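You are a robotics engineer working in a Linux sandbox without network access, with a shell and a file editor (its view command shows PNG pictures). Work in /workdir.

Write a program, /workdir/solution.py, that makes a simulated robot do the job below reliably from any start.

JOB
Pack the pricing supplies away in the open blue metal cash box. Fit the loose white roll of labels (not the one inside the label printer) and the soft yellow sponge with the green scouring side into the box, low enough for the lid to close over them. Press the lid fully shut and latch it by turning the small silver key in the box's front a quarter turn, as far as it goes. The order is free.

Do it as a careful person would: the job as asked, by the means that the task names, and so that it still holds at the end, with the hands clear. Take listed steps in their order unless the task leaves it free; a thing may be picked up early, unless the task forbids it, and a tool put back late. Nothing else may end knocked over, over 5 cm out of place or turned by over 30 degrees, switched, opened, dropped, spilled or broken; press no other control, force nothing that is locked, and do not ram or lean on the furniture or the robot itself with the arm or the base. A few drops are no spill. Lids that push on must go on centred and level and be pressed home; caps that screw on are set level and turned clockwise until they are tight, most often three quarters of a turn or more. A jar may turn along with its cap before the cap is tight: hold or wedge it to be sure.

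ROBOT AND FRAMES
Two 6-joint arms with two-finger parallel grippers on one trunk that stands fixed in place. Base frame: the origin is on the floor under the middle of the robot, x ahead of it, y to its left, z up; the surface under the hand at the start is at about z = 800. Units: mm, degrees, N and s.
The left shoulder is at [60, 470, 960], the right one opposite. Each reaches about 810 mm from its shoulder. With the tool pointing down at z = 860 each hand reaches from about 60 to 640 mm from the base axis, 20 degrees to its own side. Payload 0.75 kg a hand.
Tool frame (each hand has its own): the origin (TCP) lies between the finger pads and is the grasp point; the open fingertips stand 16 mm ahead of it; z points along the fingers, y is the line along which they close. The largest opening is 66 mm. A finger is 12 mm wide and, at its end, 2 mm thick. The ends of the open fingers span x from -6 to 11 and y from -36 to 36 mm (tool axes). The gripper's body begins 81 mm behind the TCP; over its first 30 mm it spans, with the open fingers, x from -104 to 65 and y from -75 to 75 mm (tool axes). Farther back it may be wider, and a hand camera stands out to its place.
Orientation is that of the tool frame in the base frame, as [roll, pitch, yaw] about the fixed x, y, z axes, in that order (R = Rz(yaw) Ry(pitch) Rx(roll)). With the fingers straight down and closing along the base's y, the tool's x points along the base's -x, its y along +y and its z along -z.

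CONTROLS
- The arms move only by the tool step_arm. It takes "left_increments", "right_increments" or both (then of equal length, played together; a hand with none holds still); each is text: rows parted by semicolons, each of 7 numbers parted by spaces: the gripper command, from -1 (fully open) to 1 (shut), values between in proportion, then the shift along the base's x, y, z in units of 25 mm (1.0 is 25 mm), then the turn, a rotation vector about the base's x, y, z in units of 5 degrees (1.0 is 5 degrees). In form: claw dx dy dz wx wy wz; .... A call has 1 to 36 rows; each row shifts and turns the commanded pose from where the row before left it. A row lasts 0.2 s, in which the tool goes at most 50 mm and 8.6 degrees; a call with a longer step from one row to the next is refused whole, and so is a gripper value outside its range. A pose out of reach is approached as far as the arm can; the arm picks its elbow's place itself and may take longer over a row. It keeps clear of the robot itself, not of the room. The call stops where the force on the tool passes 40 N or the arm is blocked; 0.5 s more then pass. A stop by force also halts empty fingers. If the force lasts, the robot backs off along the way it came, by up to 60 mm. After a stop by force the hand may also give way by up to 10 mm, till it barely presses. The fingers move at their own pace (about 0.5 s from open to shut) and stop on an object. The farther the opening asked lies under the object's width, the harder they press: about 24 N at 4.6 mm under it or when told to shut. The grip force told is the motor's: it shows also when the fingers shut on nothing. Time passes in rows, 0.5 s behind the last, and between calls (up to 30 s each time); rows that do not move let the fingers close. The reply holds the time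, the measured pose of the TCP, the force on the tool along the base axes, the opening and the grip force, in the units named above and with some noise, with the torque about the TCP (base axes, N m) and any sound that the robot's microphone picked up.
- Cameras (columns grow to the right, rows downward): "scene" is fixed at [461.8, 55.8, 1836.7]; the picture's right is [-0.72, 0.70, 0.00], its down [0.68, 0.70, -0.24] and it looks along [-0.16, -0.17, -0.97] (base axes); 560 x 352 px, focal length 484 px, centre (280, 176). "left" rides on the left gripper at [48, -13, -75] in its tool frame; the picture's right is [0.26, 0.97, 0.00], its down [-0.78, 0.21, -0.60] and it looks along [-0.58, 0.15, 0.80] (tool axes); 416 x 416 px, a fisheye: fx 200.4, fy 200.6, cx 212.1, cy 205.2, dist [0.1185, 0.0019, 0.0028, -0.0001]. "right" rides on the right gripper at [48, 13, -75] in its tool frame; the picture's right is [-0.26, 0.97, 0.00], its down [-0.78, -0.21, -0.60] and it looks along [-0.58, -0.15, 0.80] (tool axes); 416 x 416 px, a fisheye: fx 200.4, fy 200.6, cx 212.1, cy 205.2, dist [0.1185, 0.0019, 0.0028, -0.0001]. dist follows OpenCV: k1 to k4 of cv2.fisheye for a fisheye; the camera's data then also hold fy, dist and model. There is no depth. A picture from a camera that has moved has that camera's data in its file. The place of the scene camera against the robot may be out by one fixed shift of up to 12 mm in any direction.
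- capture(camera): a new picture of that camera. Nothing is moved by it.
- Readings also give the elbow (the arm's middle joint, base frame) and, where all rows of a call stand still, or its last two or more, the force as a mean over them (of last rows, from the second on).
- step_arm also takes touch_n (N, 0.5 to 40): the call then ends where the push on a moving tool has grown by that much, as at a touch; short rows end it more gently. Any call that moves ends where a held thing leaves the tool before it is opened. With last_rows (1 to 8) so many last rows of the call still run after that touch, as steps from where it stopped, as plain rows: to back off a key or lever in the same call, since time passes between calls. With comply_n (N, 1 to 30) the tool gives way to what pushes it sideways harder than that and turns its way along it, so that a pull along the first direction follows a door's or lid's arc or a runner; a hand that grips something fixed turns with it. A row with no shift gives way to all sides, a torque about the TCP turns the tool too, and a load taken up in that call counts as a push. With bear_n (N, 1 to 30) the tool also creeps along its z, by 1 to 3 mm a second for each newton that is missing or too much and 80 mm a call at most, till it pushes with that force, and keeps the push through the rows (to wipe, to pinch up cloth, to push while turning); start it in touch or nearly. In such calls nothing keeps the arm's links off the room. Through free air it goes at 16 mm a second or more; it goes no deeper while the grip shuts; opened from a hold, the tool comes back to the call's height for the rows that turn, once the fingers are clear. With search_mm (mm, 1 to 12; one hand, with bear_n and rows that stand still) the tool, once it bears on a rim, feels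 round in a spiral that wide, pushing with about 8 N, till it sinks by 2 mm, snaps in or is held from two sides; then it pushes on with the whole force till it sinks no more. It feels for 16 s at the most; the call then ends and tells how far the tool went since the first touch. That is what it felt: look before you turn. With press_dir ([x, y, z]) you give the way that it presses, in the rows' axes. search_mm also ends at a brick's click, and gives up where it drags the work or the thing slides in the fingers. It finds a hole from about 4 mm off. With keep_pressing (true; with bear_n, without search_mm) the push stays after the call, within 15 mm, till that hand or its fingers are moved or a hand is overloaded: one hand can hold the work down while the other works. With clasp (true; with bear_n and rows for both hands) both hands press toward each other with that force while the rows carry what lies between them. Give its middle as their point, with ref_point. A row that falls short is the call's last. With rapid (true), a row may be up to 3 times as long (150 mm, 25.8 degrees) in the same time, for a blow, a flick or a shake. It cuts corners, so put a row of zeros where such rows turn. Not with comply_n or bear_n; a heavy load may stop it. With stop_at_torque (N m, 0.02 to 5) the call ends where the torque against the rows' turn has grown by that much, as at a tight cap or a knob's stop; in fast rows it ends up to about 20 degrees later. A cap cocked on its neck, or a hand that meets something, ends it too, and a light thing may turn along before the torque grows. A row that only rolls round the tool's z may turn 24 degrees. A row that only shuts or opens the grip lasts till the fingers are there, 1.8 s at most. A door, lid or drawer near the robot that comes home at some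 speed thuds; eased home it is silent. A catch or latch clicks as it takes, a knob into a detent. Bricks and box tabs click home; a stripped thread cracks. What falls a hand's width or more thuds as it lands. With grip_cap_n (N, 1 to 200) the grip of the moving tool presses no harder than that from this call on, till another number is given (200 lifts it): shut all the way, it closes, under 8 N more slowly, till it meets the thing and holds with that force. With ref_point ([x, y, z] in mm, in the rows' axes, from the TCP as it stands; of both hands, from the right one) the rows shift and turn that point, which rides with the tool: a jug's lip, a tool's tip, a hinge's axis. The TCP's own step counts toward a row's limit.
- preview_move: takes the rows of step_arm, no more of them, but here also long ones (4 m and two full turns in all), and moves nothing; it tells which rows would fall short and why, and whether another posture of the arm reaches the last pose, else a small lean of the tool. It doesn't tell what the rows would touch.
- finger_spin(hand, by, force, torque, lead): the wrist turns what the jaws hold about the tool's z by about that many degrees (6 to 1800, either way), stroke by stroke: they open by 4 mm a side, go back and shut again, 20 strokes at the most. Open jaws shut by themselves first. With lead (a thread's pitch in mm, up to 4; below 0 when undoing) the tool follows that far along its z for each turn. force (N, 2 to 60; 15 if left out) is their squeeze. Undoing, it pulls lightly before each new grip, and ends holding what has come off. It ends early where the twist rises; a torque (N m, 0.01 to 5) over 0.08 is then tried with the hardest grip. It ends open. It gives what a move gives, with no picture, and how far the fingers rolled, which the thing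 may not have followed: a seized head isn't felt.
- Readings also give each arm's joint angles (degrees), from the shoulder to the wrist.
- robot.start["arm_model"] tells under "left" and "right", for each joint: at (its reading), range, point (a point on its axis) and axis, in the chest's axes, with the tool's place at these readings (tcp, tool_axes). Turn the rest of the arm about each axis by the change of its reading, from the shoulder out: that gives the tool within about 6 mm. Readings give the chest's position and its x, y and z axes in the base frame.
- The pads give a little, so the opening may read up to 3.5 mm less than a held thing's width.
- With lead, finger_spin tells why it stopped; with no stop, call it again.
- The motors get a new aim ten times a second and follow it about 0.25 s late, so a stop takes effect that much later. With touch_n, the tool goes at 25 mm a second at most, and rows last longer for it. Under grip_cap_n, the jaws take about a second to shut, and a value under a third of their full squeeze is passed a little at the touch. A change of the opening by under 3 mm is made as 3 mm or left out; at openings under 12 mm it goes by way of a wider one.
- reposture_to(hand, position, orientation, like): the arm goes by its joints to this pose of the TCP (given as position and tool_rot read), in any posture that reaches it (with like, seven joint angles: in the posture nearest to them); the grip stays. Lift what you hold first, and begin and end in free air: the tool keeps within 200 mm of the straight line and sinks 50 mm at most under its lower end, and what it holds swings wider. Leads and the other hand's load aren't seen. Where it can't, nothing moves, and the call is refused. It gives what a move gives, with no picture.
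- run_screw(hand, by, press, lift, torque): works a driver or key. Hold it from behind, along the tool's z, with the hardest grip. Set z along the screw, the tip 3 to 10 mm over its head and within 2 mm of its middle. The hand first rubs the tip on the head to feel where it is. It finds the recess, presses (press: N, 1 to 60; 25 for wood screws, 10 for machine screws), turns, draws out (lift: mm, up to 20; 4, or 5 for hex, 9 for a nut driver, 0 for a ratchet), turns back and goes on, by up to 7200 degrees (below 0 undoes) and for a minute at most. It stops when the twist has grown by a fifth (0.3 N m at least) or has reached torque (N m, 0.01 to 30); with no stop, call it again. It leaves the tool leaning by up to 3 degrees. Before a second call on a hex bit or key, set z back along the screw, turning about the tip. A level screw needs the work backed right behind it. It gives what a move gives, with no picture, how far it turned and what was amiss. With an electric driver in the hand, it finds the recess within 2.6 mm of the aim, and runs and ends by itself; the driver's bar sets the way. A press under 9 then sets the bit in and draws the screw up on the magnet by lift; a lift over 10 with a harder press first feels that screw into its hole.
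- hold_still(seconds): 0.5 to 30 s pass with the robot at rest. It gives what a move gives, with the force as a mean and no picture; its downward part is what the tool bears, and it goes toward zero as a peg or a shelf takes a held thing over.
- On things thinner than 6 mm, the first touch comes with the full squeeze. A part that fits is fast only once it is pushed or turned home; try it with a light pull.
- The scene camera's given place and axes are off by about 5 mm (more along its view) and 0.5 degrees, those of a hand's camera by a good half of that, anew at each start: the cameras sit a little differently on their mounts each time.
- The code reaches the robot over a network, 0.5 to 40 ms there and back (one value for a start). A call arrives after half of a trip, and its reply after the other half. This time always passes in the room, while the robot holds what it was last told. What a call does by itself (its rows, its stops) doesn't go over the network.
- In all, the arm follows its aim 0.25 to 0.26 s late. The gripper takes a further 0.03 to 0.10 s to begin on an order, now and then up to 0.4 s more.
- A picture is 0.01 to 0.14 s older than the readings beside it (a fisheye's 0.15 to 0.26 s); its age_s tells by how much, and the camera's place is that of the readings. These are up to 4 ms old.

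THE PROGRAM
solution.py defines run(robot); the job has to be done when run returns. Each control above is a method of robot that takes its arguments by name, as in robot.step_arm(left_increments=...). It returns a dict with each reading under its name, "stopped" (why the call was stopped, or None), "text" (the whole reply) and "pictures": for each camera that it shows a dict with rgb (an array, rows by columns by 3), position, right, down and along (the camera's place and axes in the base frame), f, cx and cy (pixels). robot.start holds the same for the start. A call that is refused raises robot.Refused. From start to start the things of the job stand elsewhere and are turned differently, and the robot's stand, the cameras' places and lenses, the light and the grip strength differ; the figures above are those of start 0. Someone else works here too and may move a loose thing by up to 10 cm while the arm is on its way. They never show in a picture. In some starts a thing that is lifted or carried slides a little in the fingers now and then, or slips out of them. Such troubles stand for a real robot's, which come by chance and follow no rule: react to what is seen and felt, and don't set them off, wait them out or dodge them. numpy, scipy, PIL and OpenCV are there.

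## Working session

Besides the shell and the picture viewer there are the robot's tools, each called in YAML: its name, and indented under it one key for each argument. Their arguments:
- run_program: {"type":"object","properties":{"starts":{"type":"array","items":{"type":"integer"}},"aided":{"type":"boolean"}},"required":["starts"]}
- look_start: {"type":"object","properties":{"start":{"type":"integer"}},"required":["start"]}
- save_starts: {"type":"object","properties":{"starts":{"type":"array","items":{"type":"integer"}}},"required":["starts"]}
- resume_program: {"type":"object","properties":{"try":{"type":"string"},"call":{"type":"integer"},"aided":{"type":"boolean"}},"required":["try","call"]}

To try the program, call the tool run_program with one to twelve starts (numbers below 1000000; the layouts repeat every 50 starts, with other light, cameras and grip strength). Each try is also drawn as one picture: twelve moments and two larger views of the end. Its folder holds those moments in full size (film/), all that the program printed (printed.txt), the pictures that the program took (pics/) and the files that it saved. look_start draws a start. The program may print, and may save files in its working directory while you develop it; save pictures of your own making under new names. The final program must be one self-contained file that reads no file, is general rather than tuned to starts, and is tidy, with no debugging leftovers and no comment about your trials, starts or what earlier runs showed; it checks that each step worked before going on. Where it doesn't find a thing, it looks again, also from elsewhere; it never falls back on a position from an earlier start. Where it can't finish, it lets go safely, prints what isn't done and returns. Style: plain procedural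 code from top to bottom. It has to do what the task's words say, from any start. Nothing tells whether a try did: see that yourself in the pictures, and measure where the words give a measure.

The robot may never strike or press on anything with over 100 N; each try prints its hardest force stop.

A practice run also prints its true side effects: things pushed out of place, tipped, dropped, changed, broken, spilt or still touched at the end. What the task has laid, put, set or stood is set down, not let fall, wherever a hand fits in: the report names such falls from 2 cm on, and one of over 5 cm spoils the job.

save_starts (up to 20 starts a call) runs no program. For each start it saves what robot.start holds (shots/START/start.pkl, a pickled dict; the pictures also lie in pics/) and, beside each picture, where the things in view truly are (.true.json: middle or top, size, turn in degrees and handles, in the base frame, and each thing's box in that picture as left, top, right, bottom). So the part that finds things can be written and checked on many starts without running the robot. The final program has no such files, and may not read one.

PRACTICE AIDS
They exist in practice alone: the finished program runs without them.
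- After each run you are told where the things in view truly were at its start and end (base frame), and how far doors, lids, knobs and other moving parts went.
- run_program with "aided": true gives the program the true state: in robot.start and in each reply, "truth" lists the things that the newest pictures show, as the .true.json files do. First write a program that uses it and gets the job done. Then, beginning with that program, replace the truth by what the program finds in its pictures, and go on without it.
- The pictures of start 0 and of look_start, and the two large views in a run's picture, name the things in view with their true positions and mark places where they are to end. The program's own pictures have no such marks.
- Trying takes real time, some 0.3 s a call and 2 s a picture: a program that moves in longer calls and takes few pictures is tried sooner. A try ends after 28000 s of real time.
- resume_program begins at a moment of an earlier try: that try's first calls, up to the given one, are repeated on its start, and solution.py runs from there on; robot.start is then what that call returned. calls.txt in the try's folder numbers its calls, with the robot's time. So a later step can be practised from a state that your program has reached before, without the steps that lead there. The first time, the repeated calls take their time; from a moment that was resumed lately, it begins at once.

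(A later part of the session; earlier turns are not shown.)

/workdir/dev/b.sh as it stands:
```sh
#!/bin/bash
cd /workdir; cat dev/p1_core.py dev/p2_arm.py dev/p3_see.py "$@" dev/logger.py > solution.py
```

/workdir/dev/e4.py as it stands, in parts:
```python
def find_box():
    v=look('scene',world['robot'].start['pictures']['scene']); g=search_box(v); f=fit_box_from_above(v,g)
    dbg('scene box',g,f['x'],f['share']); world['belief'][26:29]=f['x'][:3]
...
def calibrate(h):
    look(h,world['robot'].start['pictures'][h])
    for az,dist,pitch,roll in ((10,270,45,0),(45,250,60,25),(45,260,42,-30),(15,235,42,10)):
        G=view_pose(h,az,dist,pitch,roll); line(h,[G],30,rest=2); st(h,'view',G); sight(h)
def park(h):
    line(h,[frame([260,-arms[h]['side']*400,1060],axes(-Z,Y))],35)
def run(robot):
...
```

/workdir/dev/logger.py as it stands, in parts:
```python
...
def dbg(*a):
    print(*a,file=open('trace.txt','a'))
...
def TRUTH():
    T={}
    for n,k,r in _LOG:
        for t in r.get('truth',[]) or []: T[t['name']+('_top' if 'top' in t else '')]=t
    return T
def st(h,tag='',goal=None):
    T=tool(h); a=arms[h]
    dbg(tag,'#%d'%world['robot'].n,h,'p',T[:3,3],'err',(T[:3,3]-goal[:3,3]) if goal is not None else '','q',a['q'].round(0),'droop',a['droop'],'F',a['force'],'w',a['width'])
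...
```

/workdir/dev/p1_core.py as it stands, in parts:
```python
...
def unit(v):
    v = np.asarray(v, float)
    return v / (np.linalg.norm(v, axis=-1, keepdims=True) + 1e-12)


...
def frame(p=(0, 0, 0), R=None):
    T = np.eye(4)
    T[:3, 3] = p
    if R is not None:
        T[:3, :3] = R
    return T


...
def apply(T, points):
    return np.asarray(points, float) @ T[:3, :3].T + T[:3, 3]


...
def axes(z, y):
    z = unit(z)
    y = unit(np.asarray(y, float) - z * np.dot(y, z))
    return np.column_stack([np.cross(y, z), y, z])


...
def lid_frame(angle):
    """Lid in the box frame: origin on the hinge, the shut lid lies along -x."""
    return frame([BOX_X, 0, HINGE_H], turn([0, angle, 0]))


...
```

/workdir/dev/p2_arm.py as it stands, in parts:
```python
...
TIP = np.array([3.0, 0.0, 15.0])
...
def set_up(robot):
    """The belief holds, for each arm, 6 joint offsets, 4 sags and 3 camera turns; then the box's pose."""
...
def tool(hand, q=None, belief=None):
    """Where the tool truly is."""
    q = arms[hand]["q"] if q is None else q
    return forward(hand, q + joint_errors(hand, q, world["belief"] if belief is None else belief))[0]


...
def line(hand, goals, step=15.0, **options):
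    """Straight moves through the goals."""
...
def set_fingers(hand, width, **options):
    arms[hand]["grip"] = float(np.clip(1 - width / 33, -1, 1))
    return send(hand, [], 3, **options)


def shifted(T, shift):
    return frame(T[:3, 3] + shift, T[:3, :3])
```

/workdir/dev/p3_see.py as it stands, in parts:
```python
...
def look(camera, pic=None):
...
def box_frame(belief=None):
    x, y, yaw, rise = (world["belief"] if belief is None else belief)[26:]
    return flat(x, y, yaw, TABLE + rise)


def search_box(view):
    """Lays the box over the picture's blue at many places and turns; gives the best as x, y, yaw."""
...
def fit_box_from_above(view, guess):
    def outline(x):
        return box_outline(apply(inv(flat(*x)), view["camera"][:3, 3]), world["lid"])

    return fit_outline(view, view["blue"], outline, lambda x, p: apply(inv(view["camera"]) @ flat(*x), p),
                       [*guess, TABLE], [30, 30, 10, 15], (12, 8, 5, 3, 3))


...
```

```bash
cd /workdir; cat dev/p2_arm.py; cat dev/p3_see.py
```

```text
# ---------------------------------------------------------------- the arms

HANDS = ("left", "right")
JOINTS = [0, 1, 3, 4, 5, 6]
FRICTION = np.array([0.12, 1.0, 0.38, 0.15, 0.12, 0.15])  # degrees by which a joint trails its aim
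TOOL_AXES = np.array([[0.0, 0, 1], [0, 1, 0], [-1, 0, 0]])
TIP = np.array([3.0, 0.0, 15.0])
X, Y, Z = np.eye(3)

arms = {}
world = {}


class Trouble(Exception):
    """A step did not work out."""


def set_up(robot):
    """The belief holds, for each arm, 6 joint offsets, 4 sags and 3 camera turns; then the box's pose."""
    world.clear()
    arm_doubt = [1.2, 0.7, 0.7, 2.0, 2.0, 2.2, 0.05, 0.1, 0.4, 0.4, 0.3, 0.3, 0.3]
    world.update(robot=robot, lid=LID_OPEN, belief=np.zeros(30),
                 cov=np.diag(np.square(arm_doubt * 2 + [15.0, 15.0, 1.5, 2.0])))
    for index, hand in enumerate(HANDS):
        model = robot.start["arm_model"][hand]
        shoulder, elbow, wrist = np.array(model["point"])[[1, 3, 5]]
        upper, fore = elbow - shoulder, wrist - elbow
        side = 1 if hand == "right" else -1
        eye = np.array([-0.577, -0.153 * side, 0.8025])
        across = np.array([-0.256 * side, 0.9667, 0.0])
        arms[hand] = dict(
            side=side, part=slice(13 * index, 13 * index + 13), limits=np.array(model["range"])[JOINTS],
            shoulder=shoulder + robot.start["chest position"], upper=np.linalg.norm(upper),
            fore=np.linalg.norm(fore), hand=np.linalg.norm(model["tcp"] - wrist),
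            crank=model["at"][3] - np.degrees(np.arccos(unit(upper) @ unit(fore))),
            nominal=frame([48.2, 12.8 * side, -75.5], axes(eye, np.cross(eye, across))), mounts=[],
            aim=read_frame(robot.start, hand), droop=np.zeros(6), way=np.zeros(6), grip=-1.0, load=None)
        arms[hand]["mount"] = arms[hand]["nominal"]
    take_readings(robot.start)


def read_frame(reply, hand):
    return frame(reply[hand + "_position"],
                 Rotation.from_euler("xyz", reply[hand + "_tool_rot"], degrees=True).as_matrix())


def take_readings(reply):
    for hand, arm in arms.items():
        told = np.array(reply[hand + "_joint angles"])[JOINTS]
        q = inverse(hand, read_frame(reply, hand), told)
        arm["q"] = q if q is not None and np.abs(q - told).max() < 1 else told
        arm["width"] = reply[hand + "_width"]
        arm["force"] = np.array(reply.get(hand + "_mean force", reply[hand + "_force"]))
    return reply


def forward(hand, q):
    """Tool frame, elbow, wrist and the joints' axes at these angles."""
    arm = arms[hand]
    swing = turn(Z * arm["side"] * q[0])
    elbow = arm["shoulder"] + arm["upper"] * (swing @ turn(Y * (q[1] - 90 + arm["crank"])))[:, 0]
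    fore = swing @ turn(Y * (q[1] + q[2] - 90))
    wrist = elbow + arm["fore"] * fore[:, 0]
    rolled = fore @ turn(X * arm["side"] * q[3])
    R = rolled @ turn(Y * q[4]) @ turn(X * arm["side"] * q[5]) @ TOOL_AXES
    hinges = np.array([Z * arm["side"], swing[:, 1], swing[:, 1], fore[:, 0] * arm["side"],
                       rolled[:, 1], R[:, 2] * arm["side"]])
    return frame(wrist + arm["hand"] * R[:, 2], R), elbow, wrist, hinges


def inverse(hand, T, like):
    arm = arms[hand]
    d = T[:3, 3] - arm["hand"] * T[:3, 2] - arm["shoulder"]
    a, b, span = arm["upper"], arm["fore"], np.linalg.norm(d)
    if not 20 < span < a + b:
        return None
    bend = np.degrees(np.arccos((span**2 - a**2 - b**2) / (2 * a * b)))
    rise = np.degrees(np.arcsin(d[2] / span) + np.arccos((span**2 + a**2 - b**2) / (2 * a * span)))
    first = [arm["side"] * yaw_of(d), 90 - arm["crank"] - rise, bend + arm["crank"]]
    W = (turn(Z * yaw_of(d)) @ turn(Y * (first[1] + first[2] - 90))).T @ T[:3, :3] @ TOOL_AXES.T
    last = np.degrees([arm["side"] * np.arctan2(W[1, 0], -W[2, 0]), np.arccos(np.clip(W[0, 0], -1, 1)),
                       arm["side"] * np.arctan2(W[0, 1], W[0, 2])])
    options = np.array([first + list(last), first + list(last * [1, -1, 1] + [180, 0, 180])])
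    options[:, [3, 5]] = (options[:, [3, 5]] + 180) % 360 - 180
    return options[np.argmin(np.abs(options - like).sum(1))]


def joint_errors(hand, q, belief):
    """By how much the links lie off the motors' angles: offsets, and sag under the arm's weight."""
    values = belief[arms[hand]["part"]]
    T, elbow, wrist, hinges = forward(hand, q)
    shoulder, palm = arms[hand]["shoulder"], 0.6 * wrist + 0.4 * T[:3, 3]
    moments = np.array([1.3 * (elbow - shoulder) / 2 + (elbow + wrist) / 2 + 1.1 * palm - 2.1 * shoulder,
                        (wrist - elbow) / 2 + 1.1 * (palm - elbow), 1.1 * (palm - wrist), 1.1 * (palm - wrist)])
    torques = (np.cross(moments, -0.0098 * Z) * hinges[1:5]).sum(1)
    return values[:6] + np.concatenate([[0], values[6:10] * (torques - [6.5, 2.5, 0, 0]), [0]])


def tool(hand, q=None, belief=None):
    """Where the tool truly is."""
    q = arms[hand]["q"] if q is None else q
    return forward(hand, q + joint_errors(hand, q, world["belief"] if belief is None else belief))[0]


def angles_for(hand, T, like=None):
    """Motor angles that truly bring the tool to T; None where the arm can't take them well."""
    like = arms[hand]["q"] if like is None else like
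    q = inverse(hand, T, like)
    if q is None:
        return None
    q = q - joint_errors(hand, q, world["belief"])
    low, high = arms[hand]["limits"].T
    return q if np.all(q > low + 4) and np.all(q < high - 4) and q[2] > 28 else None


def send(hand, aims, rest, **options):
    arm, rows = arms[hand], []
    for aim in aims:
        shift = aim[:3, 3] - arm["aim"][:3, 3]
        twist = turn_of(aim[:3, :3] @ arm["aim"][:3, :3].T)
        parts = int(max(np.linalg.norm(shift) / 48, np.linalg.norm(twist) / 8.2)) + 1
        rows += [[arm["grip"], *(shift / 25 / parts), *(twist / 5 / parts)]] * parts
        arm["aim"] = aim
    rows += [[arm["grip"], 0, 0, 0, 0, 0, 0]] * rest
    calls = (len(rows) - 1) // 36 + 1
    for chunk in np.array_split(np.array(rows), calls):
        text = "; ".join(" ".join("%.4f" % value for value in row) for row in chunk)
        reply = take_readings(world["robot"].step_arm(**{hand + "_increments": text}, **options))
        if reply["stopped"]:
            break
    if reply["stopped"] or "bear_n" in options:
        arm["aim"] = forward(hand, arm["q"] + arm["droop"])[0]
        arm["way"] = np.zeros(6)
    return reply


def follow(hand, path, free=True, rest=1, **options):
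    """Drives through motor angles, leading each joint by its friction."""
    arm, aims = arms[hand], []
    mark = arm["q"].copy()
    for q in path:
        moved = np.abs(q - mark) > 0.12
        arm["way"] = np.where(moved, np.sign(q - mark), arm["way"])
        mark = np.where(moved, q, mark)
        aims.append(forward(hand, q + arm["droop"] + arm["way"] * FRICTION)[0])
    reply = send(hand, aims, rest, **options)
    if free and not reply["stopped"]:
        arm["droop"] = np.clip(arm["droop"] + path[-1] - arm["q"], -5, 5)
    return reply


def between(A, B, step):
    """Poses on the straight way from A to B, step mm apart at most."""
    twist = turn_of(B[:3, :3] @ A[:3, :3].T)
    count = int(max(np.linalg.norm(B[:3, 3] - A[:3, 3]) / step, np.linalg.norm(twist) / min(6, step / 2))) + 1
    return [frame(A[:3, 3] + (B[:3, 3] - A[:3, 3]) * t, turn(twist * t) @ A[:3, :3])
            for t in np.arange(1, count + 1) / count]


def path_through(hand, poses, like=None):
    path = []
    for T in poses:
        like = angles_for(hand, T, like)
        if like is None:
            return None
        path.append(like)
    return path


def line(hand, goals, step=15.0, **options):
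    """Straight moves through the goals."""
    poses = [tool(hand)]
    for goal in goals:
        poses += between(poses[-1], goal, step)
    path = path_through(hand, poses[1:])
    if path is None:
        raise Trouble("the %s arm can't reach that far" % hand)
    return follow(hand, path, **options)


def settle(hand, goal, within=1.2, tries=4):
    for _ in range(tries):
        if np.linalg.norm(tool(hand)[:3, 3] - goal[:3, 3]) < within:
            break
        line(hand, [goal])


def set_fingers(hand, width, **options):
    arms[hand]["grip"] = float(np.clip(1 - width / 33, -1, 1))
    return send(hand, [], 3, **options)


def shifted(T, shift):
    return frame(T[:3, 3] + shift, T[:3, :3])


# ---------------------------------------------------------------- seeing the fingers and the box

FINGER_NEAR = [(-6.6, -30), (-2.5, 16.0), (8.1, 15.7), (24.4, -30)]  # x, z of the open finger's outline
FINGER_FAR = [(-10.7, -30), (-1.5, 14.2), (8.5, 14.2), (22.4, -30)]


def measure_mount(hand, view):
    """Finds from the open fingers' outline how the camera sits on the hand."""
    arm, parts = arms[hand], []
    for corners, y in ((FINGER_NEAR, 33 * arm["side"]), (FINGER_FAR, -33 * arm["side"])):
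        c = np.array([[x, y, z] for x, z in corners])
        for a, b, t in ((c[0], c[1], np.linspace(0, 0.93, 14)), (c[1], c[2], np.linspace(0.25, 0.75, 5)),
                        (c[3], c[2], np.linspace(0, 0.9, 14))):
            p = a + (b - a) * t[:, None]
            parts.append([p, p + unit(b - a), p + unit(c.mean(0) - p)])
    outline = np.concatenate(parts, 1)
    dark = np.clip((105 - view["smooth"].max(2)) / 45, 0, 1) * (1 - view["blue"])
    fit = fit_outline(view, dark, lambda x: outline, lambda x, p: apply(inv(shifted(arm["nominal"], x)), p),
                      np.zeros(3), [3, 3, 3], (14, 14, 8, 4, 2, 2))
    if fit["share"] > 0.7:
        arm["mounts"].append(fit["x"])
        arm["mount"] = shifted(arm["nominal"], np.median(arm["mounts"], 0))


def finger_blocks(width):
    """Corner points of the fingers and their carriages, in the tool frame."""
    blocks = []
    for s in (1, -1):
        blocks.append([[x, s * (width / 2 + y), z] for x, y, z in (
            (-2, 0, 16), (8, 0, 16), (8, 2, 16), (-2, 2, 16), (-13, 0, -56), (30, 0, -56), (30, 22, -50), (-13, 22, -50))])
        blocks.append([[x, s * (width / 2 + y), z] for x in (-12, 33) for y in (0, 32) for z in (-52, -80)])
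    return np.array(blocks)


def eye_frame(hand, belief):
    """The hand's pose as its camera has it; the camera itself is this times the mount."""
    return tool(hand, None, belief) @ frame(R=turn(belief[arms[hand]["part"]][10:]))


def look(camera, pic=None):
    view = prepare(pic or world["robot"].capture(camera=camera)["pictures"][camera])
    view["hand"] = camera if camera in HANDS else None
    hidden = view["smooth"].max(2) < 60
    if view["hand"]:
        arm = arms[camera]
        if arm["width"] > 65 and len(arm["mounts"]) < 7:
            measure_mount(camera, view)
        view["camera"] = eye_frame(camera, world["belief"]) @ arm["mount"]
        hidden = np.any([cover(view, apply(inv(arm["mount"]), block), 7)
                         for block in finger_blocks(arm["width"])], 0) & (view["smooth"].max(2) < 110)
    view["free"][hidden & (view["blue"] < 0.5) & (view["green"] < 0.5)] = 0
    return view


def box_frame(belief=None):
    x, y, yaw, rise = (world["belief"] if belief is None else belief)[26:]
    return flat(x, y, yaw, TABLE + rise)


def search_box(view):
    """Lays the box over the picture's blue at many places and turns; gives the best as x, y, yaw."""
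    across = np.linspace(-BOX_Y + 6, BOX_Y - 6, 9)
    body = [[x, y, BOX_H] for x in np.linspace(-BOX_X + 6, BOX_X - 6, 7) for y in across]
    lid = [[-a, y, LID_H / 2] for a in np.linspace(20, 2 * BOX_X - 6, 5) for y in across]
    points = np.vstack([body, apply(lid_frame(world["lid"]), lid)])
    votes = cv2.GaussianBlur((view["blue"] - 0.4) * view["free"], (0, 0), 1.5)
    places = np.mgrid[300:721:10, -350:351:10, 0:1].reshape(3, -1).T
    best, to_camera = (0.15, None), inv(view["camera"])
    for yaw in np.arange(-30, 31, 5):
        scores = sample(votes, project(view, apply(to_camera, places[:, None] + apply(flat(0, 0, yaw), points)))).mean(1)
        if scores.max() > best[0]:
            best = (scores.max(), [*places[scores.argmax(), :2], yaw])
    return best[1]


def fit_box_from_above(view, guess):
    def outline(x):
        return box_outline(apply(inv(flat(*x)), view["camera"][:3, 3]), world["lid"])

    return fit_outline(view, view["blue"], outline, lambda x, p: apply(inv(view["camera"]) @ flat(*x), p),
                       [*guess, TABLE], [30, 30, 10, 15], (12, 8, 5, 3, 3))


def doubt_box(spread, yaw_spread):
    world["cov"][[26, 27, 28], [26, 27, 28]] += np.square([spread, spread, yaw_spread])


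def sight_box(view):
    """Fits the box in a hand's picture, and learns from it the box's place and the arm's errors."""
    hand, belief, cov = view["hand"], world["belief"], world["cov"]
    mount = arms[hand]["mount"]

    def seen_from_box(belief):
        return inv(box_frame(belief)) @ eye_frame(hand, belief)

    expected = seen_from_box(belief)
    changes = [inv(expected) @ seen_from_box(belief + 0.01 * e) for e in np.eye(len(belief))]
    J = np.array([[*T[:3, 3], *turn_of(T[:3, :3])] for T in changes]).T / 0.01
    spread = J @ cov @ J.T + np.diag(np.square([1.5] * 3 + [0.4] * 3))
    fit = max((fit_outline(view, view["blue"],
                           lambda x: box_outline((expected @ nudge(x) @ mount)[:3, 3], world["lid"]),
                           lambda x, p: apply(inv(expected @ nudge(x) @ mount), p), np.zeros(6), spread, reaches)
               for reaches in ((30, 30, 20, 12, 6, 3, 3), (12, 8, 5, 3, 3))), key=lambda fit: fit["count"])
    view["box_fit"] = fit
    if fit["share"] < 0.6 or fit["count"] < 40 or fit["x"] @ np.linalg.solve(spread, fit["x"]) > 60:
        return None
    gain = cov @ J.T @ np.linalg.inv(spread)
    world["belief"] = belief + gain @ fit["x"]
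    world["cov"] = cov - gain @ (spread - fit["cov"]) @ gain.T
    eye = eye_frame(hand, world["belief"])
    view["camera"] = eye @ mount
    return eye @ inv(expected @ nudge(fit["x"]))
```

```bash
cd /workdir; cat dev/e4.py; cat dev/logger.py; cat dev/geo.py dev/sheet.py
```

```text
def find_box():
    v=look('scene',world['robot'].start['pictures']['scene']); g=search_box(v); f=fit_box_from_above(v,g)
    dbg('scene box',g,f['x'],f['share']); world['belief'][26:29]=f['x'][:3]
def view_pose(hand,az,dist,pitch,roll):
    B=box_frame(); c=apply(B,[-10,0,0]); d=turn(Z*(world['belief'][28]+az*arms[hand]['side']))@[np.cos(np.radians(pitch)),0,-np.sin(np.radians(pitch))]
    return frame(c-dist*d,axes(d,np.cross(Z,d))@turn(Z*roll*arms[hand]['side']))
def sight(h,tag=''):
    v=look(h); B=sight_box(v); f=v['box_fit']
    dbg('sight',tag,h,'x',f['x'],round(f['share'],2),f['count'],'box',world['belief'][26:],'off',world['belief'][arms[h]['part']][:6],'local',None if B is None else B[:3,3])
    return B
def calibrate(h):
    look(h,world['robot'].start['pictures'][h])
    for az,dist,pitch,roll in ((10,270,45,0),(45,250,60,25),(45,260,42,-30),(15,235,42,10)):
        G=view_pose(h,az,dist,pitch,roll); line(h,[G],30,rest=2); st(h,'view',G); sight(h)
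def park(h):
    line(h,[frame([260,-arms[h]['side']*400,1060],axes(-Z,Y))],35)
def run(robot):
    set_up(robot); find_box()
    park('left'); calibrate('right'); 
    # side views of the hand
    park('right'); calibrate('left')
    B=box_frame(); h='left'
    d=unit([0.35,-0.75,-0.55])
    def at(a,y,b,ang): 
        R=axes(d,np.cross(Z,d)); return frame(apply(B@lid_frame(ang),[-a,y,b])-R@TIP,R)
    line(h,[shifted(tool(h),[0,150,80])],30)
    set_fingers(h,0)
    line(h,[at(140,230,60,105)],30); st(h,'beside'); look(h); look('scene')
    line(h,[at(140,95,60,105)],20); st(h,'behind'); look('scene')
    for ang in (95,85,75,65,55,45,30,15):
        G=at(140,95,45,ang); line(h,[G],8,free=False); st(h,'lid %d'%ang,G); look('scene'); dbg(TRUTH()['cash box lid']['now'],TRUTH()['cash box']['centre'])
    line(h,[shifted(tool(h),[0,0,60])],20); look('scene'); dbg(TRUTH()['cash box lid']['now'])


# ---- dev harness
import pickle as _pk, traceback as _tb
np.set_printoptions(precision=1, suppress=True, linewidth=200)
_LOG=[]
def dbg(*a):
    print(*a,file=open('trace.txt','a'))
class _Rob:
    def __init__(s,r): s._r=r; s.start=r.start; s.Refused=r.Refused; _LOG.append(('start',{},r.start)); s.n=0
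    def __getattr__(s,n):
        f=getattr(s._r,n)
        def g(**k):
            r=f(**k); s.n+=1; _LOG.append((n,k,r))
            if n=='step_arm':
                h='left' if 'left_increments' in k else 'right'
                if r['stopped'] or 'sound' in r['text'] or 'hear' in r['text'] or len(k)>1:
                    dbg('   call',s.n,h,{a:b for a,b in k.items() if 'incr' not in a},'STOP' if r['stopped'] else '',r['stopped'],[l for l in r['text'].split('\n') if not l.startswith(('left','right','chest','clock'))])
            return r
        return g
def TRUTH():
    T={}
    for n,k,r in _LOG:
        for t in r.get('truth',[]) or []: T[t['name']+('_top' if 'top' in t else '')]=t
    return T
def st(h,tag='',goal=None):
    T=tool(h); a=arms[h]
    dbg(tag,'#%d'%world['robot'].n,h,'p',T[:3,3],'err',(T[:3,3]-goal[:3,3]) if goal is not None else '','q',a['q'].round(0),'droop',a['droop'],'F',a['force'],'w',a['width'])
_run=run
def run(robot):
    try: _run(_Rob(robot))
    except Exception:
        dbg(_tb.format_exc()); raise
    finally: _pk.dump(_LOG,open('log.pkl','wb'))
import numpy as np, cv2, pickle, json
from scipy.spatial.transform import Rotation as Rot
np.set_printoptions(precision=2, suppress=True, linewidth=170)
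def campose(p):
    R=np.column_stack([p['right'],p['down'],p['along']]).astype(float); u,s,v=np.linalg.svd(R); return np.array(p['position'],float),u@v
def projc(p,X):
    if p.get('model')=='fisheye':
        r=np.hypot(X[...,0],X[...,1])+1e-9; t=np.arctan2(r,X[...,2]); k=p['dist']
        d=t*(1+k[0]*t**2+k[1]*t**4+k[2]*t**6+k[3]*t**8)/r
        return np.stack([p['cx']+p['f']*X[...,0]*d,p['cy']+p['fy']*X[...,1]*d],-1)
    return np.stack([p['cx']+p['f']*X[...,0]/X[...,2],p['cy']+p['f']*X[...,1]/X[...,2]],-1)
def proj(p,X,cp=None):
    c,R=cp or campose(p); return projc(p,(np.asarray(X,float)-c)@R)
def rayc(p,uv):
    uv=np.asarray(uv,float); x=(uv[...,0]-p['cx'])/p['f']; y=(uv[...,1]-p['cy'])/p.get('fy',p['f'])
    if p.get('model')=='fisheye':
        d=np.hypot(x,y)+1e-9; t=d.copy(); k=p['dist']
        for _ in range(12): t=t-(t*(1+k[0]*t**2+k[1]*t**4+k[2]*t**6+k[3]*t**8)-d)/(1+3*k[0]*t**2+5*k[1]*t**4+7*k[2]*t**6+9*k[3]*t**8)
        return np.stack([x/d*np.sin(t),y/d*np.sin(t),np.cos(t)],-1)
    v=np.stack([x,y,np.ones_like(x)],-1); return v/np.linalg.norm(v,axis=-1,keepdims=True)
def lidpt(a,y,b,ang):
    s,c=np.sin(np.radians(ang)),np.cos(np.radians(ang))
    return [85-a*c+b*s,y,53+a*s+b*c]
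def wire(ang=105,H=52,L=30):
    E=[]
    C=[(-85,-125),(-85,125),(85,125),(85,-125)]
    for i in range(4):
        a,b=C[i],C[(i+1)%4]
        E+=[([*a,0],[*b,0]),([*a,H],[*b,H]),([*a,0],[*a,H])]
        f=lambda q,h:lidpt(85-q[0],q[1],h,ang)
        E+=[(f(a,0),f(b,0)),(f(a,L),f(b,L)),(f(a,0),f(a,L))]
    K=[[-119,0,15],[-97,0,15],[-97,0,39],[-119,0,39]]
    E+=[(K[i],K[(i+1)%4]) for i in range(4)]
    return np.array(E,float)
def draw(p,segs,cp=None,s=2,im=None,col=(0,255,255)):
    if im is None: im=cv2.resize((255*(p['rgb'][:,:,::-1]/255.)**0.8).astype(np.uint8),None,fx=s,fy=s,interpolation=cv2.INTER_CUBIC)
    for a,b in segs:
        uv=proj(p,np.linspace(a,b,20),cp)
        cv2.polylines(im,[np.int32(((uv+.5)*s-.5)*16).clip(-1e6,1e6).astype(np.int32)],False,col,1,cv2.LINE_AA,4)
    return im
def loadlog(d):
    L=pickle.load(open(d+'/log.pkl','rb')); out=[]; last=None
    for tag,r in L:
        if 'clock' in r: last=r
        for c,p in r.get('pictures',{}).items(): out.append((tag,c,p,last))
    return out
def grid(ims,n,f='dev/a.png'):
    h=max(i.shape[0] for i in ims); w=max(i.shape[1] for i in ims)
    ims=[cv2.copyMakeBorder(i,0,h-i.shape[0],0,w-i.shape[1],0) for i in ims]
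    while len(ims)%n: ims.append(ims[0]*0)
    cv2.imwrite(f,np.vstack([np.hstack(ims[i:i+n]) for i in range(0,len(ims),n)]))
import sys,glob,cv2,numpy as np,os
def sheet(files,out='dev/a.png',n=4,size=416):
    ims=[]
    for f in files:
        im=cv2.imread(f); s=size/max(im.shape[:2]); im=cv2.resize(im,None,fx=s,fy=s,interpolation=cv2.INTER_CUBIC if s>1 else cv2.INTER_AREA)
        c=np.zeros((size,size,3),np.uint8); c[:im.shape[0],:im.shape[1]]=im[:size,:size]
        cv2.putText(c,os.path.basename(f)[:-4],(4,16),0,0.5,(0,255,255),1); ims.append(c)
    while len(ims)%n: ims.append(ims[0]*0)
    cv2.imwrite(out,np.vstack([np.hstack(ims[i:i+n]) for i in range(0,len(ims),n)]))
if __name__=='__main__':
    sheet(sys.argv[3:],n=int(sys.argv[1]),size=int(sys.argv[2]))
```

run_program:
  starts: [0]
  aided: true

```text
start 0: the program crashed; ended at 36 s after 23 calls; force stops 0; side effects: none; picture: runs/006_start0/film.png
truly, at the start (base frame, mm): label roll middle [416.0, -276.0, 831.0], turned -35.0 degrees; cash box top [478.0, -50.0, 803.0], turned -90.0 degrees; sponge middle [322.0, 188.0, 816.0]; cash box lid middle [601.0, -50.0, 933.0], turned to 105.0 degrees (shut 0.0, open 105.0); cash box key middle [381.0, -46.0, 826.0], turned to -0.0 degrees (shut 0.0, open 90.0); cash box middle [471.0, -50.0, 828.0], turned -90.0 degrees; rubber stamp middle [530.0, -330.0, 839.0], turned -90.0 degrees; stock card middle [540.0, 170.0, 800.0], turned -90.0 degrees; ink pad middle [620.0, -240.0, 808.0], turned -90.0 degrees
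truly, at the end (base frame, mm): label roll middle [416.0, -276.0, 831.0], turned -35.0 degrees; cash box top [478.0, -50.0, 803.0], turned -90.0 degrees; sponge middle [322.0, 188.0, 816.0]; cash box lid middle [601.0, -50.0, 933.0], turned to 105.0 degrees (shut 0.0, open 105.0); cash box key middle [381.0, -46.0, 826.0], turned to -0.0 degrees (shut 0.0, open 90.0); price card middle [703.0, 200.0, 844.0], turned -90.0 degrees; price card middle [753.0, 200.0, 844.0], turned -90.0 degrees; card block middle [750.0, 200.0, 813.0], turned -90.0 degrees; blank price card middle [803.0, 200.0, 844.0], turned -90.0 degrees; stock card middle [540.0, 170.0, 800.0], turned -90.0 degrees; blank price card middle [784.0, -1.0, 800.0], turned -86.0 degrees; price card middle [949.0, 230.0, 868.0], turned -90.0 degrees; cash box middle [471.0, -50.0, 828.0], turned -90.0 degrees; rubber stamp middle [530.0, -330.0, 839.0], turned -90.0 degrees; price card middle [949.0, 0.0, 866.0], turned -90.0 degrees; hand wash pouch middle [1034.0, 81.0, 1031.0], turned -95.0 degrees
truly, parts that move: cash box lid turns from 0 (shut) to 105 (open) degrees: 105 at the start, 105 to 105 on the way, 105 at the end; cash box key turns from 0 (shut) to 90 (open) degrees: -0 at the start, -0 to -0 on the way, -0 at the end; spray bottle trigger turns from 0 (shut) to 20 (open) degrees: -0 at the start, -0 to -0 on the way, -0 at the end
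Traceback (most recent call last):
  File "solution.py", line 621, in run
    try: _run(_Rob(robot))
         ~~~~^^^^^^^^^^^^^
  File "solution.py", line 587, in run
    line(h,[at(140,95,60,105)],20); st(h,'behind'); look('scene')
    ~~~~^^^^^^^^^^^^^^^^^^^^^^^^^^
  File "solution.py", line 426, in line
    raise Trouble("the %s arm can't reach that far" % hand)
<run_path>.Trouble: the left arm can't reach that far
```

```bash
cd /workdir; cat runs/006_start0/trace.txt | head -60; ls runs/006_start0/pics
```

```text
scene box [np.int64(480), np.int64(-40), np.int64(0)] [485.  -44.6   0.  795. ] 0.6036585365853658
view #2 right p [285.7 -80.6 986. ] err [-1.3 -2.7 -4.9] q [ 77.   8. 106. -50.  57.  91.] droop [-0.1 -0.  -0.9  0.2  0.3  0.1] F [-0.   1.3  6.1] w 66.0
sight  right x [-5.  16.5  4.6 -2.6 -1.5 -1.8] 0.92 187 box [480.6 -53.7  -0.4   0.6] off [ 0.5  0.3  0.  -1.7 -2.1 -0. ] local [479.7 -54.1 800.4]
view #4 right p [ 382.1 -140.5 1016.7] err [ 0.5  0.9 -0.4] q [ 45.   1. 102.   2.  49.  26.] droop [ 0.1 -0.1 -0.9 -0.6  0.5  0.3] F [-8.9 -8.3 -4.8] w 66.0
sight  right x [-0.7 -1.  -1.9  0.1 -0.6  0.1] 0.79 148 box [481.9 -52.   -0.    0.6] off [ 0.2  0.2  0.  -1.6 -2.5 -0.5] local [481.9 -52.  800.2]
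view #6 right p [ 335.6 -189.6  979.5] err [ 0.3 -0.9  4.9] q [ 45. -14. 134.   3.  15. -31.] droop [ 0.8  0.5 -0.1 -5.  -1.2  5. ] F [ 9.5  9.8 -0.5] w 66.0
sight  right x [ 0.6  0.6  0.1 -0.  -0.  -0. ] 0.93 180 box [482.  -52.2  -0.    0.7] off [ 0.2  0.2  0.1 -1.7 -2.5 -0.5] local [482.2 -52.3 800.9]
view #8 right p [301.3 -88.3 960. ] err [-2.   9.1  2. ] q [ 74.   7. 116. -64.  48. 114.] droop [-0.3  0.1 -1.1  0.8  0.1 -0.8] F [ -1.6 -12.2   0.1] w 66.0
sight  right x [ 0.6  0.6  0.6  0.1 -0.2 -0. ] 0.83 170 box [482.3 -52.2   0.1   0.9] off [ 0.2  0.2  0.1 -1.7 -2.5 -0.6] local [482.  -52.5 801.1]
view #11 left p [275.  -22.8 978.5] err [ -9.2  -3.5 -13.3] q [ 81.  26.  80. -47.  64.  87.] droop [ 0.   0.1 -1.1 -0.   0.6  0. ] F [-1.7 16.7 -1.6] w 66.0
sight  left x [ 0.6 -2.6  4.3  1.3  1.   2.6] 0.84 173 box [478.3 -48.7   0.7   0.9] off [-0.   0.   0.2  0.9 -0.9 -2.3] local [478.5 -48.6 801.3]
view #13 left p [ 378.8   38.2 1015.8] err [-0.1 -0.3 -1.6] q [55. 16. 81. -7. 54. 41.] droop [ 0.3 -0.  -1.  -1.   0.6  0.8] F [ 0.7 -1.7 -8.1] w 66.0
sight  left x [-2.3  0.3 -4.1  0.7 -1.3  0. ] 0.83 139 box [481.4 -51.8   0.2   1.1] off [-0.6 -0.1 -0.   1.4 -1.7 -3.4] local [481.  -50.6 800. ]
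view #15 left p [335.   83.5 979.8] err [ 0.7 -0.8  4.8] q [ 59.   1. 117. -35.  19.  15.] droop [ 0.7  0.2  0.  -5.  -0.3  5. ] F [  8.2 -13.1  -1.6] w 66.0
sight  left x [ 0.5  1.2 -0.  -0.4 -0.1 -0.1] 0.84 156 box [481.6 -52.1   0.2   1.4] off [-0.7 -0.1 -0.1  1.6 -1.7 -3.6] local [480.2 -52.8 800.9]
view #17 left p [303.4 -11.1 962.3] err [ 0.6 -3.7  3.6] q [ 79.  24.  91. -61.  55. 109.] droop [-0.1  0.2 -1.3  0.4  0.5 -0.1] F [-1.9 15.8 -0. ] w 66.0
sight  left x [ 0.3 -0.4  0.4 -0.2 -0.1  0.1] 0.86 163 box [481.8 -52.1   0.1   1.4] off [-0.7 -0.  -0.2  1.6 -1.7 -3.7] local [481.5 -52.2 801.4]
beside #21 left p [653.9 191.1 970.9] err  q [ 14.  44.  57.  53.  56. -70.] droop [ 0.4 -0.9  0.1 -0.3 -1.5 -0.1] F [-23.8   4.1  -1.3] w 0.0
Traceback (most recent call last):
  File "solution.py", line 621, in run
    try: _run(_Rob(robot))
         ~~~~^^^^^^^^^^^^^
  File "solution.py", line 587, in run
    line(h,[at(140,95,60,105)],20); st(h,'behind'); look('scene')
    ~~~~^^^^^^^^^^^^^^^^^^^^^^^^^^
  File "solution.py", line 426, in line
    raise Trouble("the %s arm can't reach that far" % hand)
<run_path>.Trouble: the left arm can't reach that far

000_left.json
000_left.png
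000_right.json
000_right.png
000_scene.json
000_scene.png
004_right.json
004_right.png
006_right.json
006_right.png
009_right.json
009_right.png
011_right.json
011_right.png
015_left.json
015_left.png
018_left.json
018_left.png
020_left.json
020_left.png
023_left.json
023_left.png
028_left.json
028_left.png
029_scene.json
029_scene.png
```

View /workdir/runs/006_start0/film.png

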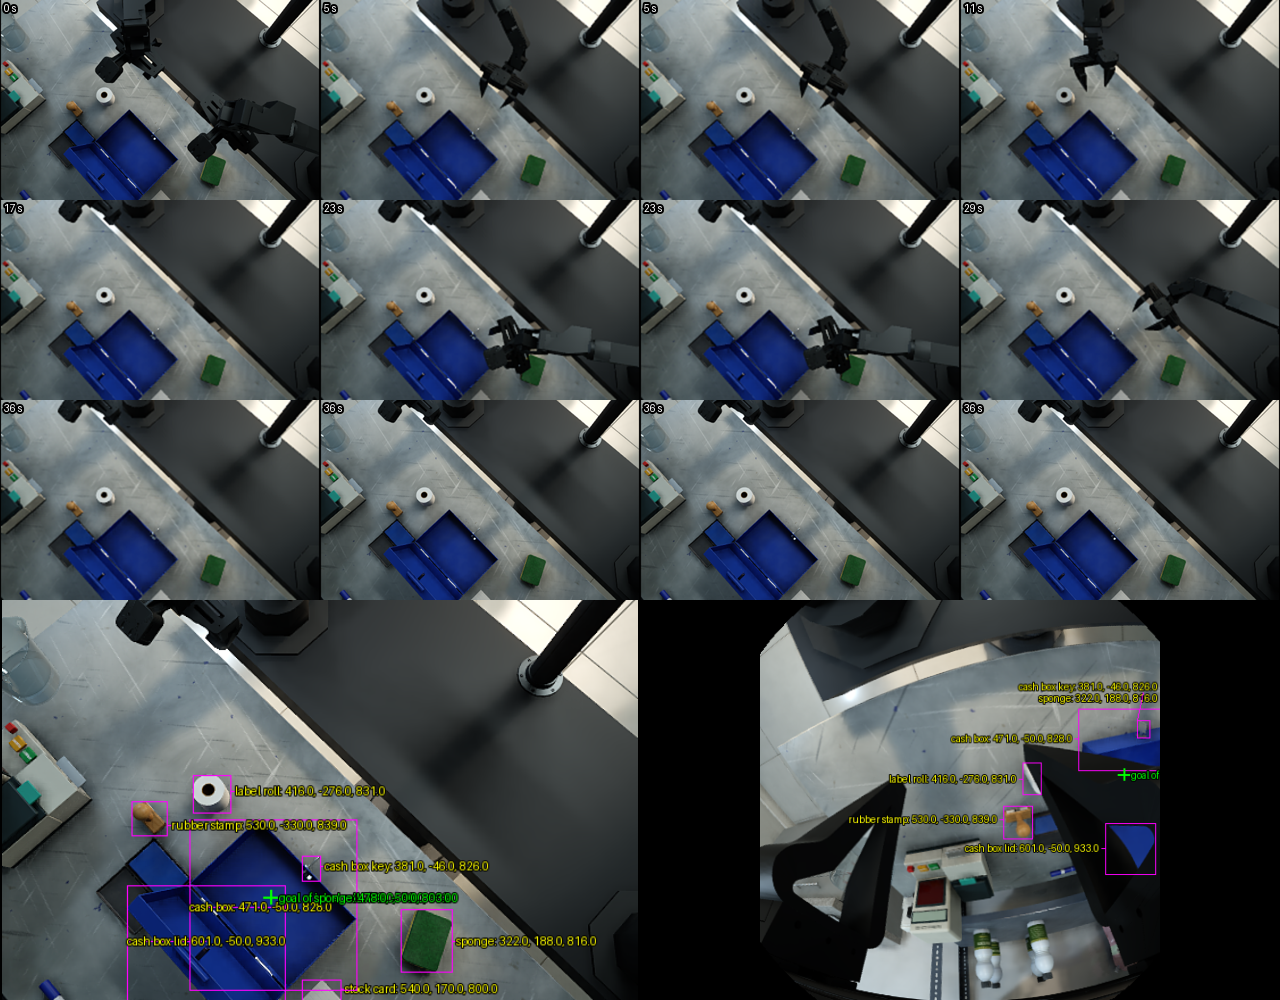

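```bash
cd /workdir; ls shots/0 shots/0/pics; python -c "
import json,glob
for f in sorted(glob.glob('shots/0/pics/*scene.true.json')):
    for t in json.load(open(f)): 
        if 'cash' in t.get('name','') or 'roll' in t.get('name','') or 'sponge' in t.get('name',''): print(t)
"
cat dev/p1_core.py dev/p2_arm.py dev/p3_see.py > dev/lib.py
cat > dev/t8.py <<'E'
import sys; sys.path.insert(0,'dev')
from lib import *
import pickle,json,glob
np.set_printoptions(precision=1,suppress=True,linewidth=200)
class R: pass
E=[]
for n in range(30):
    r=R(); r.start=pickle.load(open(f'shots/{n}/start.pkl','rb')); set_up(r)
    T=[t for t in json.load(open(glob.glob(f'shots/{n}/pics/*scene.true.json')[0])) if t['name']=='cash box' and 'centre' in t][0]
    v=look('scene',r.start['pictures']['scene']); f=fit_box_from_above(v,search_box(v))
    E.append([*(f['x'][:2]-T['centre'][:2]),f['x'][3]-800])
E=np.array(E); print(E.T, E.mean(0),E.std(0))
E
python dev/t8.py
```

```text
shots/0:
pics
start.pkl

shots/0/pics:
000_left.json
000_left.png
000_left.true.json
000_right.json
000_right.png
000_right.true.json
000_scene.json
000_scene.png
000_scene.true.jsonTraceback (most recent call last):
  File "<string>", line 5, in <module>
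    if 'cash' in t.get('name','') or 'roll' in t.get('name','') or 'sponge' in t.get('name',''): print(t)
                 ^^^^^
AttributeError: 'str' object has no attribute 'get'
Traceback (most recent call last):
  File "/workdir/dev/t8.py", line 9, in <module>
    T=[t for t in json.load(open(glob.glob(f'shots/{n}/pics/*scene.true.json')[0])) if t['name']=='cash box' and 'centre' in t][0]
                                                                                       ~^^^^^^^^
TypeError: string indices must be integers, not 'str'
```

```bash
cd /workdir; python -c "
import json,glob
J=json.load(open('shots/0/pics/000_scene.true.json')); print(J.keys())
for k,v in J.items():
    if isinstance(v,list):
        for t in v:
            if any(s in t['name'] for s in ('cash','roll','sponge')): print(t)
    else: print(k,v)
"; cat dev/summ.py
```

```text
dict_keys(['time_s', 'things'])
time_s 0.0
{'name': 'label roll', 'centre': [416.0, -276.0, 831.0], 'size': [58.0, 58.0, 62.0], 'yaw': -35.0, 'tilt': 0, 'foot_top_z': [800.0, 862.0], 'box': [168, 154, 201, 187]}
{'name': 'cash box', 'top': [478.0, -50.0, 803.0], 'size': [238.0, 140.0], 'yaw': -90.0}
{'name': 'sponge', 'centre': [322.0, 188.0, 816.0], 'corners': [[375.0, 179.0, 803.0], [350.0, 234.0, 803.0], [269.0, 197.0, 817.0], [294.0, 142.0, 803.0]], 'top_z': 832.0, 'box': [351, 273, 396, 327]}
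{'name': 'cash box lid', 'centre': [601.0, -50.0, 933.0], 'handles': [[608.0, -50.0, 1021.0]], 'moves': 'turns', 'axis': [0.0, 1.0, 0.0], 'pivot': [556.0, -50.0, 853.0], 'now': 105.0, 'shut_open': [0.0, 105.0], 'box': [110, 251, 249, 352]}
{'name': 'cash box key', 'centre': [381.0, -46.0, 826.0], 'handles': [[363.0, -50.0, 827.0]], 'moves': 'turns', 'axis': [1.0, 0.0, 0.0], 'pivot': [386.0, -50.0, 827.0], 'now': -0.0, 'shut_open': [0.0, 90.0], 'box': [264, 225, 280, 247]}
{'name': 'cash box', 'centre': [471.0, -50.0, 828.0], 'size': [250.0, 177.0, 57.0], 'yaw': -90.0, 'tilt': 0, 'foot_top_z': [800.0, 856.0], 'box': [165, 193, 312, 343]}
import json,pickle,sys,glob,os,numpy as np
for s in sorted(int(x) for x in os.listdir('shots')):
    T={}
    for c in ('scene','left','right'):
        for t in json.load(open(f'shots/{s}/pics/000_{c}.true.json'))['things']:
            n=t['name']+('_top' if 'top' in t else '')
            T[n]=t
    b=T.get('cash box',{'centre':T.get('cash box lid',{}).get('pivot'),'yaw':None,'size':None});r=T['label roll'];sp=T['sponge']
    c=np.array(sp['corners'])[:,:2]; e1=c[1]-c[0];e2=c[2]-c[1]
    if np.linalg.norm(e1)<np.linalg.norm(e2): e1,e2=e2,e1
    print(s,'box',b['centre'],b['yaw'],b['size'],'roll',r['centre'],r['size'],r['tilt'],'sp',sp['centre'],round(np.linalg.norm(e1)),round(np.linalg.norm(e2)),round(np.degrees(np.arctan2(e1[1],e1[0]))%180),'lid',T['cash box lid']['now'],'stamp',T.get('rubber stamp',{}).get('centre'),[n for n in T if n not in('cash box','label roll','sponge','cash box_top','cash box lid','cash box key','rubber stamp','stock card','ink pad')])
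```

```bash
cd /workdir; sed -i "s/true.json')\[0\]))/true.json')[0]))['things']/" dev/t8.py; sed -i "s/if t\['name'\]=='cash box' and 'centre' in t\]\[0\]/if t['name']=='cash box lid'][0]/; s/T\['centre'\]\[:2\]/T['pivot'][:2]+[85,0]/" dev/t8.py; python dev/t8.py
```

```text
[[ 14.    7.6  12.6  -2.2   1.9 -14.5  -2.7   1.5   1.    9.9 -10.3 -19.5  12.   -7.2  13.5   1.9   1.3   6.3  -4.    6.2   4.   -8.4  -5.2   4.1 -23.9 -19.3   2.9  17.1 -10.8   5.7]
 [  5.4   2.6   1.1  -0.1   5.8   3.3   8.4  -1.7   9.8 -13.5  -2.5   4.9  -5.6 -12.5  -1.  -10.3  -4.2   3.2 -11.    3.2 -14.   -7.8  12.5  -8.7 -14.   12.   -0.7  -1.5  -4.7  -6.7]
 [ -5.  -10.4   0.8  -7.9   1.2 -18.8  -0.7  -6.2  -4.9  -9.5  -3.3   2.4  -8.   -5.6  -8.9  -2.4  -4.3  -8.7 -10.5  -3.   -6.4   2.6  -1.   -3.1 -10.9  -6.9  -1.4 -14.6  -7.1  -7.3]] [-0.2 -1.6 -5.7] [10.4  7.6  4.8]
```

```bash
cd /workdir; python - <<'E'
s=open('dev/e4.py').read()
i=s.index('def run(robot)')
s=s[:i]+'''def run(robot):
    set_up(robot); find_box()
    park('left'); calibrate('right'); 
    B=box_frame(); h='right'
    d=unit([0.45,0.75,-0.5])
    def at(a,y,b,ang): 
        R=axes(d,np.cross(Z,d)); return frame(apply(B@lid_frame(ang),[-a,-y,b])-R@TIP,R)
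    line(h,[shifted(tool(h),[0,-150,80])],30)
    set_fingers(h,0)
    line(h,[at(140,200,60,105)],30); st(h,'beside'); look(h); look('scene')
    line(h,[at(140,95,60,105)],20); st(h,'behind'); look('scene')
    for ang in (95,85,75,65,55,45,30,15,5):
        G=at(140,95,45,ang); line(h,[G],8,free=False); st(h,'lid %d'%ang,G); look('scene'); dbg(TRUTH()['cash box lid']['now'],TRUTH()['cash box']['centre'])
    line(h,[shifted(tool(h),[0,0,60])],20); look('scene'); dbg(TRUTH()['cash box lid']['now'])
'''
open('dev/e4.py','w').write(s)
E
dev/b.sh dev/e4.py
```

```text
(no output)
```

run_program:
  starts: [0]
  aided: true

```text
start 0: the program ran to its end; ended at 38 s after 36 calls; force stops 0; side effects: none; picture: runs/007_start0/film.png
truly, at the start (base frame, mm): label roll middle [416.0, -276.0, 831.0], turned -35.0 degrees; cash box top [478.0, -50.0, 803.0], turned -90.0 degrees; sponge middle [322.0, 188.0, 816.0]; cash box lid middle [601.0, -50.0, 933.0], turned to 105.0 degrees (shut 0.0, open 105.0); cash box key middle [381.0, -46.0, 826.0], turned to -0.0 degrees (shut 0.0, open 90.0); cash box middle [471.0, -50.0, 828.0], turned -90.0 degrees; rubber stamp middle [530.0, -330.0, 839.0], turned -90.0 degrees; stock card middle [540.0, 170.0, 800.0], turned -90.0 degrees; ink pad middle [620.0, -240.0, 808.0], turned -90.0 degrees
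truly, at the end (base frame, mm): label roll middle [416.0, -276.0, 831.0], turned -35.0 degrees; cash box top [478.0, -34.0, 803.0], turned -86.0 degrees; sponge middle [322.0, 188.0, 816.0]; cash box lid middle [467.0, -35.0, 876.0], turned to -0.0 degrees (shut 0.0, open 105.0); cash box key middle [381.0, -37.0, 826.0], turned to -0.0 degrees (shut 0.0, open 90.0); cash box middle [471.0, -34.0, 828.0], turned -86.0 degrees; rubber stamp middle [530.0, -330.0, 839.0], turned -90.0 degrees; ink pad middle [620.0, -240.0, 808.0], turned -90.0 degrees; spray bottle trigger middle [512.0, 564.0, 1025.0], turned to -0.0 degrees (shut 0.0, open 20.0); spray bottle middle [525.0, 530.0, 935.0], turned -70.0 degrees; stock card middle [540.0, 170.0, 800.0], turned -90.0 degrees
truly, parts that move: cash box lid turns from 0 (shut) to 105 (open) degrees: 105 at the start, -0 to 105 on the way, -0 at the end; cash box key turns from 0 (shut) to 90 (open) degrees: -0 at the start, -0 to -0 on the way, -0 at the end; spray bottle trigger turns from 0 (shut) to 20 (open) degrees: -0 at the start, -0 to -0 on the way, -0 at the end; label station lid turns from 0 (shut) to 105 (open) degrees: -0 at the start, -0 to -0 on the way, -0 at the end; print key slides from 0 (shut) to 3 (open) mm: -0 at the start, -0 to -0 on the way, -0 at the end; clear key slides from 0 (shut) to 3 (open) mm: -0 at the start, -0 to -0 on the way, -0 at the end; power slider slides from 0 (shut) to 16 (open) mm: 0 at the start, 0 to 0 on the way, 0 at the end
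```

```bash
cd /workdir; tail -n +10 runs/007_start0/trace.txt | cut -c1-220
```

```text
beside #12 right p [ 653.7 -262.8  964. ] err  q [  6.  37.  71.  66.  53. -85.] droop [ 0.2 -1.1 -0.1 -0.2 -0.9 -0.2] F [-20.1  -1.    0.1] w 0.0
behind #15 right p [ 659.9 -165.6  983.5] err  q [ 17.  40.  62.  61.  45. -75.] droop [ 1.2 -1.3  0.2 -0.4 -1.5  0.1] F [-20.3 -10.4  -0.5] w 0.0
lid 95 #17 right p [ 618.3 -157.4  994.3] err [-0.1 -0.4 -5.5] q [ 19.  32.  75.  64.  41. -78.] droop [ 1.2 -1.3  0.2 -0.4 -1.5  0.1] F [22.7  2.5 -2. ] w 0.0
89.8 [470.0, -36.0, 828.0]
lid 85 #19 right p [ 591.4 -153.5 1005. ] err [-2.6  3.6 -2.6] q [ 21.  27.  81.  66.  39. -80.] droop [ 1.2 -1.3  0.2 -0.4 -1.5  0.1] F [20.1  4.2 -2.1] w 0.0
78.9 [471.0, -34.0, 828.0]
   call 21 right {}  None ['heard: thud']
lid 75 #21 right p [ 564.1 -151.1 1009.8] err [-4.5  6.  -1.3] q [ 22.  22.  88.  68.  38. -83.] droop [ 1.2 -1.3  0.2 -0.4 -1.5  0.1] F [18.2  6.5 -1.3] w 0.0
0.7 [471.0, -34.0, 828.0]
lid 65 #23 right p [ 538.2 -152.1 1009.9] err [-4.8  4.9 -0.2] q [ 23.  18.  95.  71.  36. -86.] droop [ 1.2 -1.3  0.2 -0.4 -1.5  0.1] F [17.2  5.6 -1.8] w 0.0
-0.0 [471.0, -34.0, 828.0]
lid 55 #25 right p [ 512.7 -153.4 1005.4] err [-5.2  3.7  0.7] q [ 24.  14. 101.  76.  34. -91.] droop [ 1.2 -1.3  0.2 -0.4 -1.5  0.1] F [16.2  5.9 -2.2] w 0.0
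-0.0 [471.0, -34.0, 828.0]
lid 45 #27 right p [ 488.5 -154.2  995.9] err [-5.7  2.9  0.8] q [ 26.  11. 108.  81.  32. -96.] droop [ 1.2 -1.3  0.2 -0.4 -1.5  0.1] F [15.3  5.7 -1.4] w 0.0
-0.0 [471.0, -34.0, 828.0]
lid 30 #29 right p [ 456.5 -155.5  975.2] err [-6.2  1.6  2.1] q [  28.    9.  116.   92.   29. -108.] droop [ 1.2 -1.3  0.2 -0.4 -1.5  0.1] F [14.9  6.  -3.5] w 0.0
-0.0 [471.0, -34.0, 828.0]
lid 15 #31 right p [ 431.7 -156.3  945. ] err [-6.1  0.8  1.1] q [  30.    9.  123.  108.   29. -124.] droop [ 1.2 -1.3  0.2 -0.4 -1.5  0.1] F [ 1.1 -0.6  6.2] w 0.0
-0.0 [471.0, -34.0, 828.0]
lid 5 #33 right p [ 417.9 -157.1  921.8] err [-7.9  0.   0.6] q [  31.   10.  126.  118.   30. -134.] droop [ 1.2 -1.3  0.2 -0.4 -1.5  0.1] F [1.9 1.7 6.4] w 0.0
-0.0 [471.0, -34.0, 828.0]
-0.0
```

```bash
cd /workdir; ls runs/007_start0/pics/*.png | tr '\n' ' '; python dev/sheet.py 3 520 $(ls runs/007_start0/pics/*.png | tail -n 13 | head -n 6)
```

```text
runs/007_start0/pics/000_left.png runs/007_start0/pics/000_right.png runs/007_start0/pics/000_scene.png runs/007_start0/pics/004_right.png runs/007_start0/pics/006_right.png runs/007_start0/pics/009_right.png runs/007_start0/pics/011_right.png runs/007_start0/pics/016_right.png runs/007_start0/pics/017_scene.png runs/007_start0/pics/019_scene.png runs/007_start0/pics/021_scene.png runs/007_start0/pics/023_scene.png runs/007_start0/pics/025_scene.png runs/007_start0/pics/027_scene.png runs/007_start0/pics/029_scene.png runs/007_start0/pics/031_scene.png runs/007_start0/pics/033_scene.png runs/007_start0/pics/035_scene.png runs/007_start0/pics/037_scene.png runs/007_start0/pics/039_scene.png 
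```

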